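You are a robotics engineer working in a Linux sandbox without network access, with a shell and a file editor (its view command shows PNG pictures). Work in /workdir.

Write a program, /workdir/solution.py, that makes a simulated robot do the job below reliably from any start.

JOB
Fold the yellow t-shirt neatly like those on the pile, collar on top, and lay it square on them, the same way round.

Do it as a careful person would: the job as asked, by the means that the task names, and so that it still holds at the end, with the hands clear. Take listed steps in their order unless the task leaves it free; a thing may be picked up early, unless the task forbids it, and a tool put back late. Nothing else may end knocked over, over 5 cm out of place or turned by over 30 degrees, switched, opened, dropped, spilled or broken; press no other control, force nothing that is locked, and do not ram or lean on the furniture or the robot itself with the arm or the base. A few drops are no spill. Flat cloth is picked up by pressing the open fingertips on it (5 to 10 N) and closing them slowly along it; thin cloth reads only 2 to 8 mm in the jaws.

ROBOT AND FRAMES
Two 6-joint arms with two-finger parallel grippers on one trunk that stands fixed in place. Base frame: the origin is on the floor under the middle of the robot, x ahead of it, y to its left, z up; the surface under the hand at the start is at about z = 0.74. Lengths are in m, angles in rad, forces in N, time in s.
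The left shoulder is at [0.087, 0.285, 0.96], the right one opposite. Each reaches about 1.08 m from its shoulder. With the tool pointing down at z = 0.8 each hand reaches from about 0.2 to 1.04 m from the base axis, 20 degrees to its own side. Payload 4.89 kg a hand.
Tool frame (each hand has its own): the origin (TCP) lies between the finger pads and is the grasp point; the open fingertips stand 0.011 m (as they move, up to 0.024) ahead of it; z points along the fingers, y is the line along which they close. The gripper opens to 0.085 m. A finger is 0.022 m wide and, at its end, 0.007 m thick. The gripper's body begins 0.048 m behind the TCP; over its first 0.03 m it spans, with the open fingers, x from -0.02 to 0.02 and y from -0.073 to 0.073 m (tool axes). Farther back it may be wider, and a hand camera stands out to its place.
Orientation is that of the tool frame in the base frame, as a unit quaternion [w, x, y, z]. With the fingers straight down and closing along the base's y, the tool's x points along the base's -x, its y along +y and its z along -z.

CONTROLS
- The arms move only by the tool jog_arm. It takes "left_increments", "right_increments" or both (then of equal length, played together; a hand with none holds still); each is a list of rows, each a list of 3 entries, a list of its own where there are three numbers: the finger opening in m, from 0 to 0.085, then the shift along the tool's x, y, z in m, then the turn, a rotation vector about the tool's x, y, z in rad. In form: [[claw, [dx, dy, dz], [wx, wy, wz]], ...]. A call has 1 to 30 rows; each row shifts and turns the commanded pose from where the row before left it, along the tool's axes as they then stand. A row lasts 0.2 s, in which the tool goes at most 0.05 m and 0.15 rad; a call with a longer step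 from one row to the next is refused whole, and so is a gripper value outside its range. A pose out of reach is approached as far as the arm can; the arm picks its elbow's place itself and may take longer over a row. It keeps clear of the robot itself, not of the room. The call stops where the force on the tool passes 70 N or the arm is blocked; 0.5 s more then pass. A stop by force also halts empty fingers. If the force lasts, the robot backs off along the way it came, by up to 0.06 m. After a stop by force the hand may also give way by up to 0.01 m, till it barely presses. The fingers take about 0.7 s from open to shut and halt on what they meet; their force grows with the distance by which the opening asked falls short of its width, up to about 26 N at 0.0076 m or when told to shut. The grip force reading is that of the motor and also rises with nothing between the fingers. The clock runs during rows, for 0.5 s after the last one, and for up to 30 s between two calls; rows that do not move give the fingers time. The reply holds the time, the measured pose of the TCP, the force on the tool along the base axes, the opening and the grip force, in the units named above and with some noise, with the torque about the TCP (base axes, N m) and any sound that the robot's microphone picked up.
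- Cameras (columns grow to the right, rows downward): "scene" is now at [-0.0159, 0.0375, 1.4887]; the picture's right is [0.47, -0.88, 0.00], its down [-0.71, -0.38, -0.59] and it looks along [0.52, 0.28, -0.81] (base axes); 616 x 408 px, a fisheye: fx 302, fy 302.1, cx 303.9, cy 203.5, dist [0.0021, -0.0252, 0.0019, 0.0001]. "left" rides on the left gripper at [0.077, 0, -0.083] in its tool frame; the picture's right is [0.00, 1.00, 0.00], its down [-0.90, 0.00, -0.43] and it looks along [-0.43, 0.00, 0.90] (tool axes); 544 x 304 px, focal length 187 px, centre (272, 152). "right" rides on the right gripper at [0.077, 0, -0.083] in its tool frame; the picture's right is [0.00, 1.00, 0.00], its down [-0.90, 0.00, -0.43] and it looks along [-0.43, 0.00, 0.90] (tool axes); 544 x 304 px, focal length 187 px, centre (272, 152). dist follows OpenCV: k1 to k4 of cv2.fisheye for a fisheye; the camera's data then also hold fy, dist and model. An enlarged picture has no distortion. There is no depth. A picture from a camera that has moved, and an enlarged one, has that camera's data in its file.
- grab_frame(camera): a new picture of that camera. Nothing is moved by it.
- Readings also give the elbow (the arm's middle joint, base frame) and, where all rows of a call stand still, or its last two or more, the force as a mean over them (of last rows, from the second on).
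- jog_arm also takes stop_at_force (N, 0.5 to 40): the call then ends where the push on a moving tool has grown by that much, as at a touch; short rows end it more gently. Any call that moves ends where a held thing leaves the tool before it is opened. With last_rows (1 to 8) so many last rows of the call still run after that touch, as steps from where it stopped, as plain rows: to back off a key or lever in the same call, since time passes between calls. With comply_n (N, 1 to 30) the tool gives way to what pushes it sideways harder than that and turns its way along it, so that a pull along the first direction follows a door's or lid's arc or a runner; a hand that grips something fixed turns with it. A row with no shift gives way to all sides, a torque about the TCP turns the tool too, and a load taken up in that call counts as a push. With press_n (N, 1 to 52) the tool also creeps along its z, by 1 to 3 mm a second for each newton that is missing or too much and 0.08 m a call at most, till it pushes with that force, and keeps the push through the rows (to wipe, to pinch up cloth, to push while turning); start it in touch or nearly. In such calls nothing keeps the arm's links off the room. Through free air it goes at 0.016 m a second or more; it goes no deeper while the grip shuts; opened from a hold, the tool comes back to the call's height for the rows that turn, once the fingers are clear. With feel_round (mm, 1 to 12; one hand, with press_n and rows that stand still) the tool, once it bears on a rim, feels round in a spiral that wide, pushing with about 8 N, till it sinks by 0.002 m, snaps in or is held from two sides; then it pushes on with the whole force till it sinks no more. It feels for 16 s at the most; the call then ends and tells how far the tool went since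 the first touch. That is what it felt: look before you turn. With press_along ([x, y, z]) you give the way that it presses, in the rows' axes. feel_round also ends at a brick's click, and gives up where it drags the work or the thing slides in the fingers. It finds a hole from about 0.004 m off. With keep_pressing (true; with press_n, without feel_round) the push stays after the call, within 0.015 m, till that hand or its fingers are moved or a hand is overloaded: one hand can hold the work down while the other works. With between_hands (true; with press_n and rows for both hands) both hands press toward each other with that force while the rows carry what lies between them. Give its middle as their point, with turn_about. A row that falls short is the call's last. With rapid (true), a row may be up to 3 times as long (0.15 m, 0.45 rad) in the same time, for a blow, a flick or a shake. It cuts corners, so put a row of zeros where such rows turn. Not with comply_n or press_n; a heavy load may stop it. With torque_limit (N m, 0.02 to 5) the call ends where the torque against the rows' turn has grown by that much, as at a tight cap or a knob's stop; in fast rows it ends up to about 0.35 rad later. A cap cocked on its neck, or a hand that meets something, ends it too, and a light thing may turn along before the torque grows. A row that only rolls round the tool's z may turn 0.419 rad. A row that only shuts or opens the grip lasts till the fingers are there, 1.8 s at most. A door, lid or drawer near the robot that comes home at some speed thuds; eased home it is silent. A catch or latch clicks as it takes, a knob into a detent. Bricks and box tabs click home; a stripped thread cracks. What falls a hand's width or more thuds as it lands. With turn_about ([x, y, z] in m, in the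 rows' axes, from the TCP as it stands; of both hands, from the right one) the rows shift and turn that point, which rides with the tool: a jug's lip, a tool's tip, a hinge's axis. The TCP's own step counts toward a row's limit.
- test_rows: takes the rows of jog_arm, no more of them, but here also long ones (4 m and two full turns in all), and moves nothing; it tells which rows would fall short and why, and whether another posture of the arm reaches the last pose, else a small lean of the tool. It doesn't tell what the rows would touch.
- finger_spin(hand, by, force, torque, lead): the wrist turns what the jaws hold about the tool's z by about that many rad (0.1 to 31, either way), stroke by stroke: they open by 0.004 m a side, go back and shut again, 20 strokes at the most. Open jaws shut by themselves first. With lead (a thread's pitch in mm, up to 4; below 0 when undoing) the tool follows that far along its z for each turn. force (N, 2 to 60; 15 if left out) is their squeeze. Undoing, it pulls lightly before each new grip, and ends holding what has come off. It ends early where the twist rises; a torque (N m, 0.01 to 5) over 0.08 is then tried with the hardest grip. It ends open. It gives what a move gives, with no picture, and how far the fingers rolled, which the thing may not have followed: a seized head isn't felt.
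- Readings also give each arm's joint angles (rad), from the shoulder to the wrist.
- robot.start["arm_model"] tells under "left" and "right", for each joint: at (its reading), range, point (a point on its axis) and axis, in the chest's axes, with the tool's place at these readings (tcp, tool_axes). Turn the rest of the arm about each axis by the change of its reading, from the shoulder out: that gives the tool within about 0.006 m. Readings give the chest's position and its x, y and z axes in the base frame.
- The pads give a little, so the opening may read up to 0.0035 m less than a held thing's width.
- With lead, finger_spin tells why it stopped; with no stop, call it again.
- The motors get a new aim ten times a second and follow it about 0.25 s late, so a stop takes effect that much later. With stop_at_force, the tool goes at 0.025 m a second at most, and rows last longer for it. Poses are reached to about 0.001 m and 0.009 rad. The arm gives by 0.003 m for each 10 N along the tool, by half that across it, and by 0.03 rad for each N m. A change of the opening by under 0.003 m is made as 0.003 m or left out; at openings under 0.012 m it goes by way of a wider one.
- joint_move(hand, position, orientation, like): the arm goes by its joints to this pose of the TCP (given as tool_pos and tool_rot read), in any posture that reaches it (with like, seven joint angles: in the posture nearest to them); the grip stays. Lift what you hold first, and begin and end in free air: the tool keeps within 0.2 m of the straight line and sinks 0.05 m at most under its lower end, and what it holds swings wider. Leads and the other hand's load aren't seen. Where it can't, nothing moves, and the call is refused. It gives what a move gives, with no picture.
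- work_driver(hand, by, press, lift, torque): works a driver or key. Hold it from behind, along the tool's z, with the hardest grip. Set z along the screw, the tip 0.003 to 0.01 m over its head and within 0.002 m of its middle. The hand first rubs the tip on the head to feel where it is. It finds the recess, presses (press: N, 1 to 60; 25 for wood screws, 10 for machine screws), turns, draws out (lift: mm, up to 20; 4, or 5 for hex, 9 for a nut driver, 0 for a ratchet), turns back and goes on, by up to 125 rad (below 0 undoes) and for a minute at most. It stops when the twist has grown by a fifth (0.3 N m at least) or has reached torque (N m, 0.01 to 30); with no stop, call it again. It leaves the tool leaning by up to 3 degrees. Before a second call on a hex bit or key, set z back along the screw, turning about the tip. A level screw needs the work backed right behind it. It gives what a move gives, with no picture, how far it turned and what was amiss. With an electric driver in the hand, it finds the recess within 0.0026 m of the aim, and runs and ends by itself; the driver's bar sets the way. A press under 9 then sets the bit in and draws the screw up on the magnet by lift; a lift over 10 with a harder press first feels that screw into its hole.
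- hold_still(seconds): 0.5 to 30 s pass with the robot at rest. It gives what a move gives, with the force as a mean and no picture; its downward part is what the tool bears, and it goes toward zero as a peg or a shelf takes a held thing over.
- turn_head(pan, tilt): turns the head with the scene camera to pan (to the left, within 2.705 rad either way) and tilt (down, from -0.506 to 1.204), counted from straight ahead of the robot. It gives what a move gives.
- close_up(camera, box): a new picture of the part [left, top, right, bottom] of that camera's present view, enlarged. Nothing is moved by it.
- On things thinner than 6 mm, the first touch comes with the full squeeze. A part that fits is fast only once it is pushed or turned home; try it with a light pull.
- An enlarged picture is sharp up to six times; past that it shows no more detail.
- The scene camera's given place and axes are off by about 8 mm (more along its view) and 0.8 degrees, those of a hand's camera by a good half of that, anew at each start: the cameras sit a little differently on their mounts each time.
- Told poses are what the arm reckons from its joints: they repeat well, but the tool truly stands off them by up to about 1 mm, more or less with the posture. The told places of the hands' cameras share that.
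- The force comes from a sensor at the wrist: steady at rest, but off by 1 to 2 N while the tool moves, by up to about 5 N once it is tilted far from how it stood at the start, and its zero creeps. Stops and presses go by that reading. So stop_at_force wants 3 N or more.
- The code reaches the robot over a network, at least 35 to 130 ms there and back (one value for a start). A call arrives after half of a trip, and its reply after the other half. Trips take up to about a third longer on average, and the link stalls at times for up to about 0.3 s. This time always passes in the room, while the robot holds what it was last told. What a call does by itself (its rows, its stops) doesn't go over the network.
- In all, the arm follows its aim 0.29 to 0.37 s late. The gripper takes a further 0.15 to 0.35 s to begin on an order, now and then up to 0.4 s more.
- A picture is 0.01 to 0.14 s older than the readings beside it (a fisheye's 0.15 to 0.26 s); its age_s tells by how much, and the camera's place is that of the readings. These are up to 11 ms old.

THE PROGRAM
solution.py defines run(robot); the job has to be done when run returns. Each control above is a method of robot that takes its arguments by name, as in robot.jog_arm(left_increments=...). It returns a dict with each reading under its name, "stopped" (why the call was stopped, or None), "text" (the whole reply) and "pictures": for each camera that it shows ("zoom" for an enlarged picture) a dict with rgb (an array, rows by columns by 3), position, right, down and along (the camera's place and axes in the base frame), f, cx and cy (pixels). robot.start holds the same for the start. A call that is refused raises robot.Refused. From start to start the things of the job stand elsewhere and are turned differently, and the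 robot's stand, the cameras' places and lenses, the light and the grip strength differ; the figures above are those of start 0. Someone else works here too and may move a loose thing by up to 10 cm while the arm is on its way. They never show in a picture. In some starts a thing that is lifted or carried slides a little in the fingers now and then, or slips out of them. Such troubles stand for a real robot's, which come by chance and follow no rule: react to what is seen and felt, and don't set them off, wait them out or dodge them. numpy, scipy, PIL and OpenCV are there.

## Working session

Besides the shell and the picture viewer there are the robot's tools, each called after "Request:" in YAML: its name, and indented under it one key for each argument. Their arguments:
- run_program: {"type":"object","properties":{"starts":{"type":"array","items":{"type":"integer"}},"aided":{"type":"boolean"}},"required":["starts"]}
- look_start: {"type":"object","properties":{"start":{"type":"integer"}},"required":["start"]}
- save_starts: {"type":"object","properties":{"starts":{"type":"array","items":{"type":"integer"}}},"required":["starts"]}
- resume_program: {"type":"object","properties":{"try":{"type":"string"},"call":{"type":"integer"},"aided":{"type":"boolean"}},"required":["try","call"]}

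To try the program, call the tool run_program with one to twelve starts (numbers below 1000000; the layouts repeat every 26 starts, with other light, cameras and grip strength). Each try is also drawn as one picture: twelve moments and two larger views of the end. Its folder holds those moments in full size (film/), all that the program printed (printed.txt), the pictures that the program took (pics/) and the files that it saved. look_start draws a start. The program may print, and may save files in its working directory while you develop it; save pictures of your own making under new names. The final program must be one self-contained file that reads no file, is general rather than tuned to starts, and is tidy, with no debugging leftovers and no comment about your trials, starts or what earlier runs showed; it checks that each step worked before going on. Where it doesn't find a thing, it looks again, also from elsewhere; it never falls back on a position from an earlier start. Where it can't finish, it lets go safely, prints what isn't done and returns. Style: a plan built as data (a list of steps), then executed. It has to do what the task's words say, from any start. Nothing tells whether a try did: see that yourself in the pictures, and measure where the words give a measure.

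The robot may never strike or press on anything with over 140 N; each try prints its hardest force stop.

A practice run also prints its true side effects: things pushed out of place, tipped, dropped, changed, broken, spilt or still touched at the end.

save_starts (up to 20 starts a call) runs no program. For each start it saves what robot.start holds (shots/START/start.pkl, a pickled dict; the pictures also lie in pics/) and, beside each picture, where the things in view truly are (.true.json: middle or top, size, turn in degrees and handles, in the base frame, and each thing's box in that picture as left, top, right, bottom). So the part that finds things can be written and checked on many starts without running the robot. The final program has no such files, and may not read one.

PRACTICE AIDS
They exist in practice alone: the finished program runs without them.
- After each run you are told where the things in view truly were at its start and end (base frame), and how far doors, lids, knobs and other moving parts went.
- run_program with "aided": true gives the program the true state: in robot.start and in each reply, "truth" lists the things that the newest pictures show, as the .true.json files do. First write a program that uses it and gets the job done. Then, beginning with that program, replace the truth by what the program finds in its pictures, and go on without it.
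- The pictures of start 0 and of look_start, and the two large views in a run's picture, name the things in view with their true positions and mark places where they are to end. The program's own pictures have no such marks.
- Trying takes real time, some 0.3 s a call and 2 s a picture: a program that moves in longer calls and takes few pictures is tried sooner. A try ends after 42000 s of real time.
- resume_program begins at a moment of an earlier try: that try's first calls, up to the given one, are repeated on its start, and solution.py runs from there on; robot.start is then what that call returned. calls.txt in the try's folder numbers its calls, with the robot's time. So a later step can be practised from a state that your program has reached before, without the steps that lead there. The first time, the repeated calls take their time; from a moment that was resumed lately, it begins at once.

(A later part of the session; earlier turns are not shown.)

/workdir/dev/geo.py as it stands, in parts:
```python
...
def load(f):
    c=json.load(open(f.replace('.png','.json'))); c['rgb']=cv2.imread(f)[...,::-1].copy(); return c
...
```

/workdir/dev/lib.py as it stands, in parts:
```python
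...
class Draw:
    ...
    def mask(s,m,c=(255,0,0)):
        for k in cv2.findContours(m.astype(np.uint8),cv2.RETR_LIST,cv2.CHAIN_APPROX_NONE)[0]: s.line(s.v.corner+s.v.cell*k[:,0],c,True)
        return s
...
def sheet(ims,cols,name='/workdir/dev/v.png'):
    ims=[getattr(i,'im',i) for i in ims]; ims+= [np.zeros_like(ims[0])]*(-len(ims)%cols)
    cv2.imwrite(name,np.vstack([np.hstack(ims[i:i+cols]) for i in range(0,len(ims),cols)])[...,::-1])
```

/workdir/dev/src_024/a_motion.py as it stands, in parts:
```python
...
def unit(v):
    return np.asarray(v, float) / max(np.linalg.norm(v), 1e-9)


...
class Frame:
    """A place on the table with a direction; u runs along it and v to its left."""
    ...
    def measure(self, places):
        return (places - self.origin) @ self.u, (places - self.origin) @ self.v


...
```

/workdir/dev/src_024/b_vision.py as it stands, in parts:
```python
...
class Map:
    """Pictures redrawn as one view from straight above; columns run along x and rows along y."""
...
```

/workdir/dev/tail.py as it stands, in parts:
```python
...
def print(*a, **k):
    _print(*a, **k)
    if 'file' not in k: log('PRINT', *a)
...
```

View /workdir/dev/v.png

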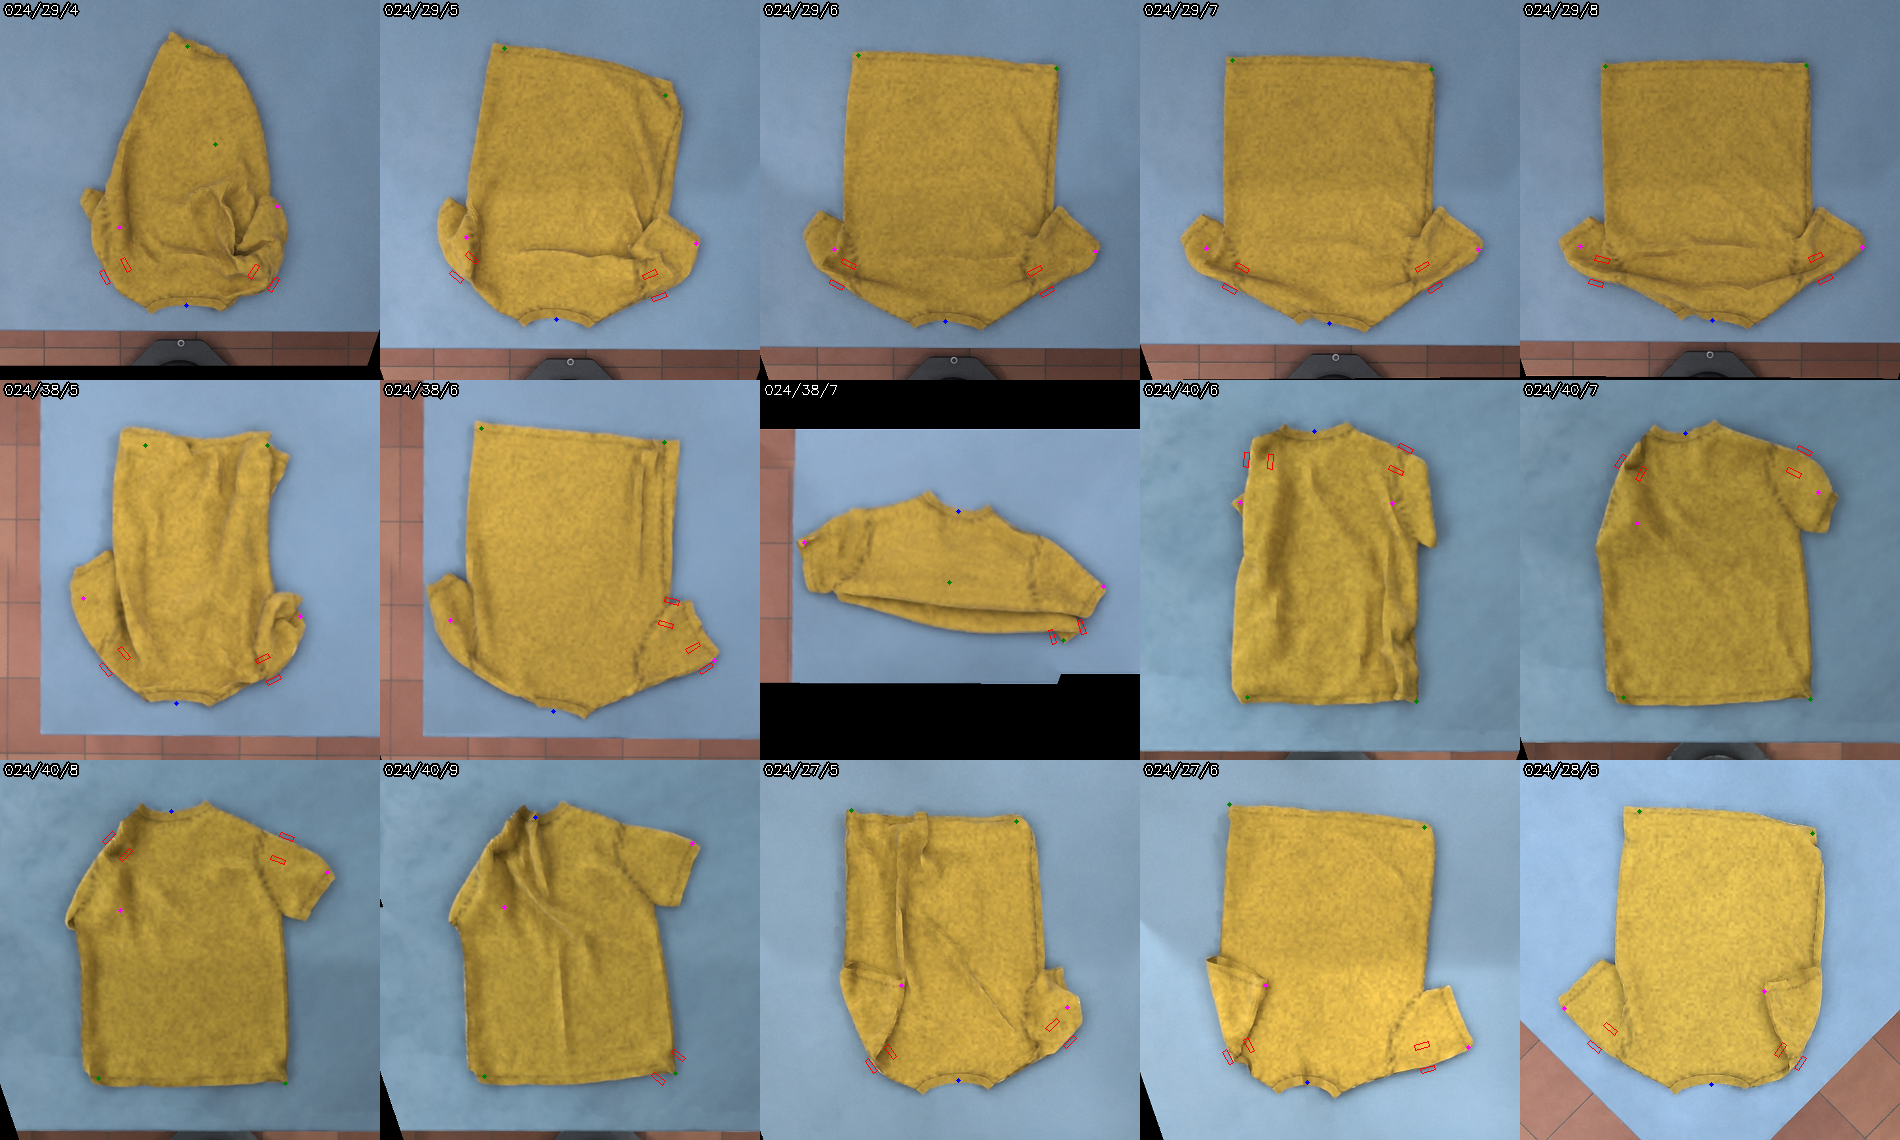

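```bash
cd /workdir; cat > dev/p2.py <<'EOF'
"""p2.py RUN: true measures of the pack and the stack"""
exec(open('/workdir/dev/lib.py').read())
import pickle
LAY=pickle.load(open('dev/layouts.pkl','rb'))
for run in sorted(glob.glob(f'runs/{sys.argv[1]}_*'),key=lambda r:int(r.split('start')[1])):
    n=int(run.split('start')[1])
    for f in sorted(glob.glob(run+'/look*check_pack*')+glob.glob(run+'/look*check_stack*')):
        D=pickle.load(open(f,'rb')); t=D['tee']
        if not t: continue
        c=np.array(t['corners'])[:,:2]; s=sorted([np.linalg.norm(c[1]-c[0]),np.linalg.norm(c[2]-c[1])]); fr=Frame(*LAY[n%26][:2])
        e=max([c[1]-c[0],c[2]-c[1]],key=lambda e:abs(unit(e)@fr.u)); ang=np.degrees(np.arctan((e@fr.v)/(e@fr.u)))
        hem=np.mean(t['own_corners'][:2],0)[:2]; nk=np.array(t['neck'][:2])
        print(n,f.split('/')[-1][4:-4],'size',np.round(s,3),'top',t['top_z'],'mid z',t['centre'][2],*(['off',np.round(fr.measure(c.mean(0)),3),'ang',round(ang,1),'neck',np.round(fr.measure(nk),3),'hem',np.round(fr.measure(hem),3)] if 'stack' in f else []))
EOF
python3 dev/p2.py 024; grep -h "PILE" runs/024_start41/log.txt | head -1 | cut -c1-900; cat shots/3/pics/*scene*.true.json | head -c 1500
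```

```text
27 11_check_pack size [0.18  0.204] top 0.788 mid z 0.753
27 12_check_stack size [0.197 0.211] top 0.825 mid z 0.792 off [0.01  0.009] ang 5.0 neck [0.096 0.002] hem [0.111 0.027]
31 11_check_pack size [0.197 0.214] top 0.78 mid z 0.753
31 12_check_stack size [0.197 0.213] top 0.821 mid z 0.793 off [0.004 0.009] ang 2.8 neck [ 0.081 -0.009] hem [0.105 0.024]
41 10_check_pack size [0.189 0.205] top 0.793 mid z 0.754
41 11_check_stack size [0.189 0.213] top 0.823 mid z 0.793 off [0.004 0.014] ang 9.0 neck [0.087 0.004] hem [0.105 0.036]
47 10_check_pack size [0.186 0.197] top 0.784 mid z 0.753
47 11_check_stack size [0.188 0.2  ] top 0.816 mid z 0.793 off [0.002 0.012] ang 5.6 neck [0.094 0.017] hem [0.093 0.02 ]
50 10_check_pack size [0.163 0.21 ] top 0.789 mid z 0.754
50 11_check_stack size [0.175 0.217] top 0.825 mid z 0.795 off [-0.004  0.017] ang 6.9 neck [0.08  0.004] hem [0.09  0.016]
[   44] PILE [ 0.44  -0.564] [1.    0.026] 0.215 0.179 0.042 [0.725 0.097] {'folded red t-shirt': {'name': 'folded red t-shirt', 'centre': [0.445, -0.565, 0.771], 'size': [0.189, 0.229, 0.021], 'yaw': -89.0, 'tilt': 0, 'foot_top_z': [0.761, 0.782]}, 'folded teal t-shirt': {'name': 'folded teal t-shirt', 'centre': [0.455, -0.561, 0.75], 'size': [0.189, 0.229, 0.021], 'yaw': -91.0, 'tilt': 0, 'foot_top_z': [0.738, 0.762]}}
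{"time_s": 0.0, "things": [{"name": "yellow t-shirt", "centre": [0.593, 0.069, 0.774], "corners": [[0.49, 0.083, 0.743], [0.582, -0.025, 0.759], [0.687, 0.06, 0.793], [0.552, 0.175, 0.749]], "top_z": 0.855, "own_corners": [[0.576, 0.036, 0.741], [0.576, 0.096, 0.741], [0.546, 0.158, 0.741], [0.644, 0.026, 0.741]], "lies_open": 0.17, "neck": [0.589, 0.1, 0.803], "box": [264, 182, 328, 244]}]}
```

```bash
cd /workdir; python3 - <<'EOF'
import glob,cv2,numpy as np
ims=[]
for s in (27,31,41,47,50):
    f=sorted(glob.glob(f'runs/024_start{s}/pics/*zoom*.png'))[-1]; a=cv2.imread(f); print(f,a.shape); h,w=a.shape[:2]; a=a[:,w//2-h//2:w//2+h//2]; ims.append(cv2.resize(a,(600,600),interpolation=cv2.INTER_CUBIC))
f=sorted(glob.glob(f'runs/024_start50/pics/*zoom*.png'))[1]; a=cv2.imread(f); h,w=a.shape[:2]; ims.append(cv2.resize(a[:,w//2-h//2:w//2+h//2],(600,600),interpolation=cv2.INTER_CUBIC))
cv2.imwrite('dev/v.png',np.vstack([np.hstack(ims[:3]),np.hstack(ims[3:])]))
EOF
```

```text
runs/024_start27/pics/126_zoom.png (304, 544, 3)
runs/024_start31/pics/126_zoom.png (304, 544, 3)
runs/024_start41/pics/113_zoom.png (304, 544, 3)
runs/024_start47/pics/115_zoom.png (304, 544, 3)
runs/024_start50/pics/118_zoom.png (304, 544, 3)
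```

View /workdir/dev/v.png

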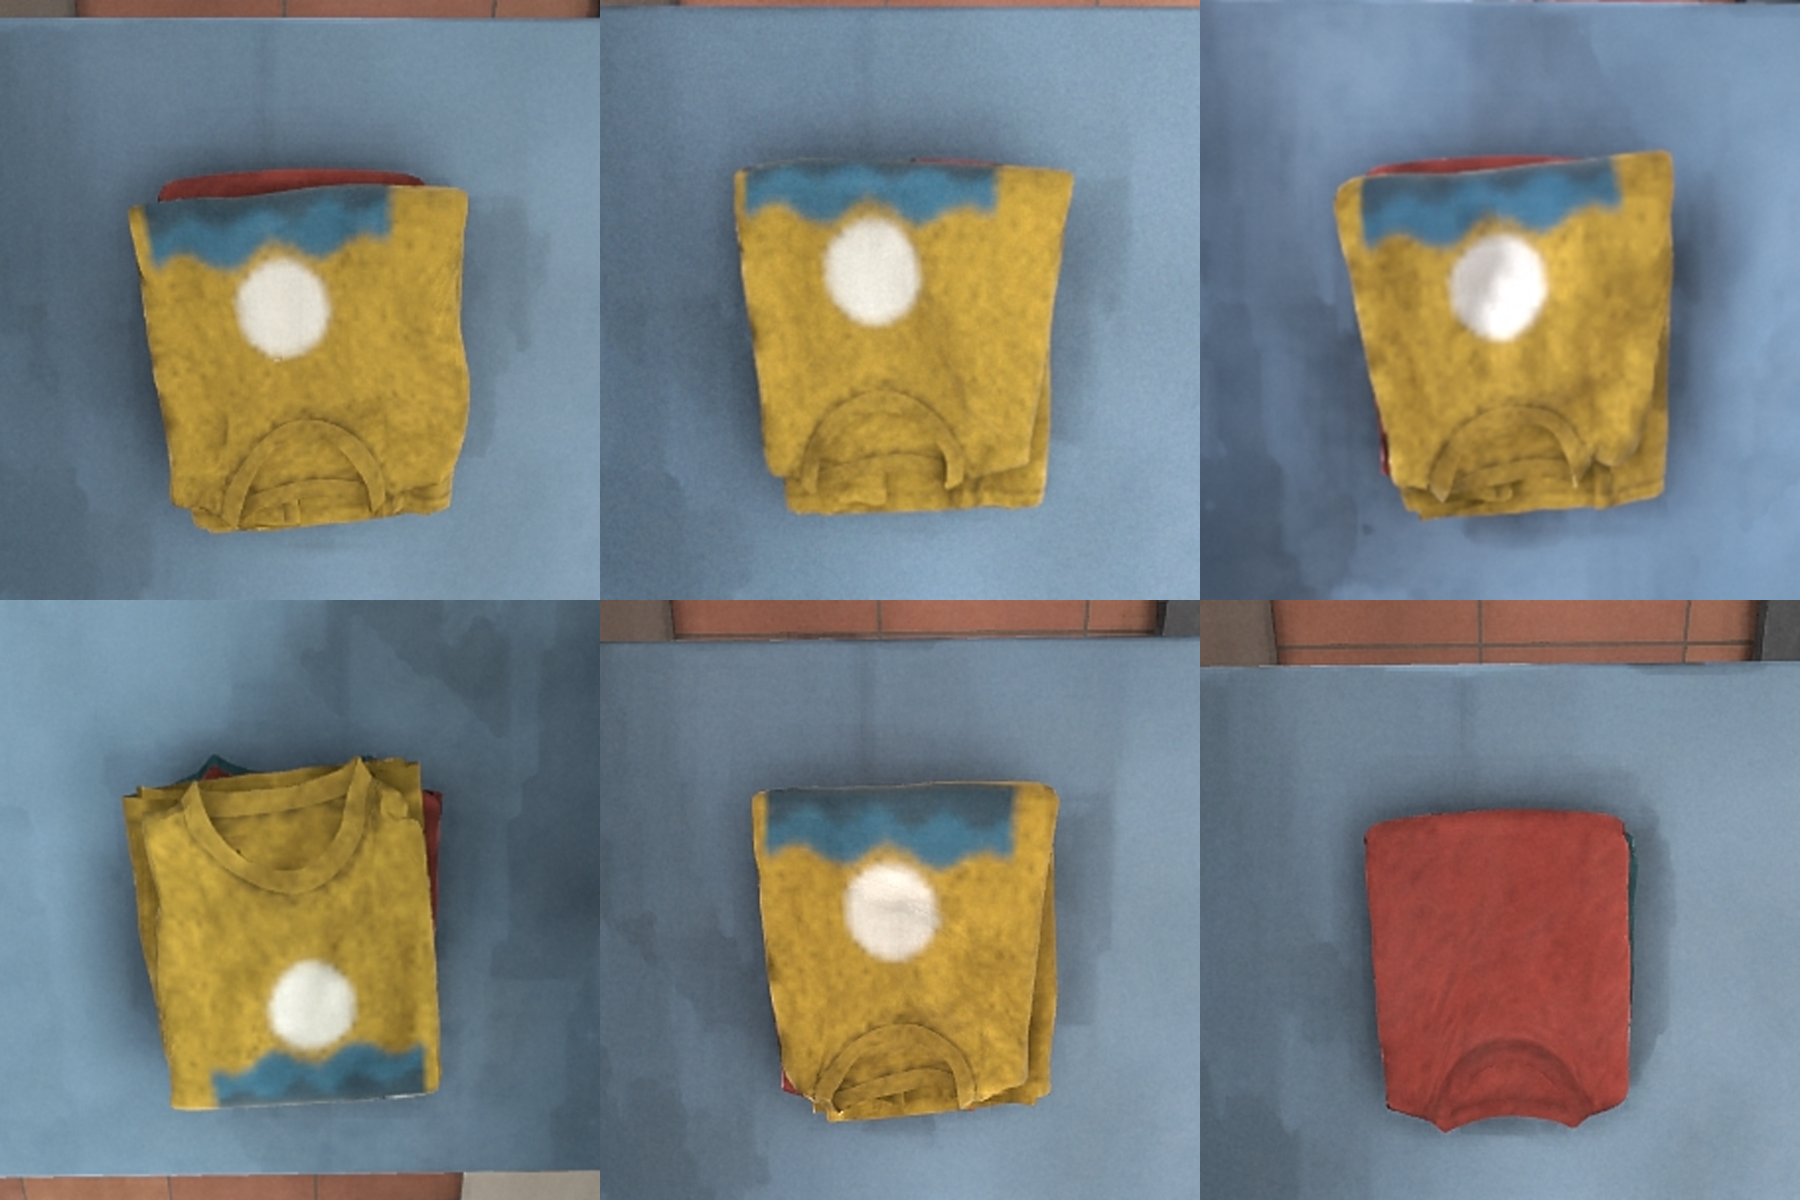

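```bash
cd /workdir; cat > dev/p3.py <<'EOF'
exec(open('/workdir/dev/lib.py').read())
import pickle
ims=[]
for f in sorted(glob.glob('runs/024*/look*check_pack*')+glob.glob('runs/024*/look*check_stack*'))+sorted(glob.glob('runs/024_start[24]*/look08*'))[:1]+['runs/024_start45/look09_spread_out.pkl']:
    D=pickle.load(open(f,'rb')); v=Map(D['pictures'],D['middle'],0.17,D['args'][1]+(0.04 if 'stack' in f else 0))
    r,g,b=np.moveaxis(cv2.GaussianBlur(v.rgb,(0,0),0.7),2,0); q=r/np.maximum(b,1); t=np.median(q[v.blue]); 
    print(f[5:30],round(t,2),np.percentile(q[v.blue]/t,[1,3,10,50,90]).round(2),'g/b',np.median((g/b)[v.blue&(q<0.75*t)]).round(2),np.median((g/b)[v.blue]).round(2))
    d=Draw(v,310).mask((q<0.8*t)&v.blue,(255,0,0)); ims.append(d)
sheet(ims,6)
EOF
python3 dev/p3.py; grep -h "PACK" runs/024_start*/log.txt | sed 's/array//g' | cut -c1-200
```

```text
024_start27/look11_check_ 0.74 [0.72 0.83 0.98 1.   1.02] g/b 0.85 0.89
024_start27/look12_check_ 0.73 [0.72 0.82 0.97 1.   1.03] g/b 0.84 0.88
024_start31/look11_check_ 0.73 [0.71 0.81 0.98 1.   1.01] g/b 0.85 0.88
024_start31/look12_check_ 0.73 [0.72 0.87 0.97 1.   1.03] g/b 0.84 0.88
024_start41/look10_check_ 0.68 [0.72 0.82 0.97 1.   1.03] g/b 0.8 0.84
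024_start41/look11_check_ 0.7 [0.73 0.84 0.98 1.   1.03] g/b 0.8 0.84
024_start47/look10_check_ 0.71 [0.74 0.87 0.98 1.   1.03] g/b 0.85 0.89
024_start47/look11_check_ 0.71 [0.74 0.85 0.98 1.   1.03] g/b 0.85 0.88
024_start50/look10_check_ 0.78 [0.72 0.83 0.98 1.   1.02] g/b 0.86 0.9
024_start50/look11_check_ 0.77 [0.73 0.84 0.98 1.   1.02] g/b 0.85 0.89
024_start26/look08_spread 0.75 [0.84 0.98 0.99 1.   1.01] g/b 0.84 0.88
024_start45/look09_spread 0.83 [0.97 0.98 0.99 1.   1.01] g/b 0.91 0.95
[ 2796] PACK {'frame': (([0.684, 0.056]), ([ 0.997, -0.083])), 'length': 0.212, 'width': 0.194, 'sticking_out': 0.003, 'fill': 0.941}
[ 3044] PACK {'frame': (([ 0.456, -0.658]), ([0.996, 0.09 ])), 'length': 0.213, 'width': 0.2, 'sticking_out': 0.004, 'fill': 0.95}
[ 3186] PACK {'frame': (([0.76 , 0.035]), ([0.999, 0.048])), 'length': 0.207, 'width': 0.187, 'sticking_out': 0.005, 'fill': 0.958}
[ 3433] PACK {'frame': (([ 0.599, -0.707]), ([1.   , 0.031])), 'length': 0.212, 'width': 0.191, 'sticking_out': 0.005, 'fill': 0.968}
[ 2682] PACK {'frame': (([0.691, 0.033]), ([1.   , 0.027])), 'length': 0.206, 'width': 0.186, 'sticking_out': 0.007, 'fill': 0.938}
[ 2915] PACK {'frame': (([ 0.445, -0.555]), ([0.994, 0.11 ])), 'length': 0.214, 'width': 0.189, 'sticking_out': 0.002, 'fill': 0.956}
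[ 2965] PACK {'frame': (([0.464, 0.004]), ([-1.   , -0.006])), 'length': 0.206, 'width': 0.185, 'sticking_out': 0.003, 'fill': 0.937}
[ 3153] PACK {'frame': (([0.704, 0.706]), ([-0.993, -0.119])), 'length': 0.21, 'width': 0.185, 'sticking_out': 0.004, 'fill': 0.951}
[ 3179] PACK {'frame': (([ 0.689, -0.018]), ([ 1.  , -0.03])), 'length': 0.208, 'width': 0.178, 'sticking_out': 0.004, 'fill': 0.943}
[ 3406] PACK {'frame': (([ 0.393, -0.608]), ([0.998, 0.069])), 'length': 0.211, 'width': 0.185, 'sticking_out': 0.002, 'fill': 0.947}/workdir/dev/p3.py:7: RuntimeWarning: invalid value encountered in divide
  print(f[5:30],round(t,2),np.percentile(q[v.blue]/t,[1,3,10,50,90]).round(2),'g/b',np.median((g/b)[v.blue&(q<0.75*t)]).round(2),np.median((g/b)[v.blue]).round(2))
```

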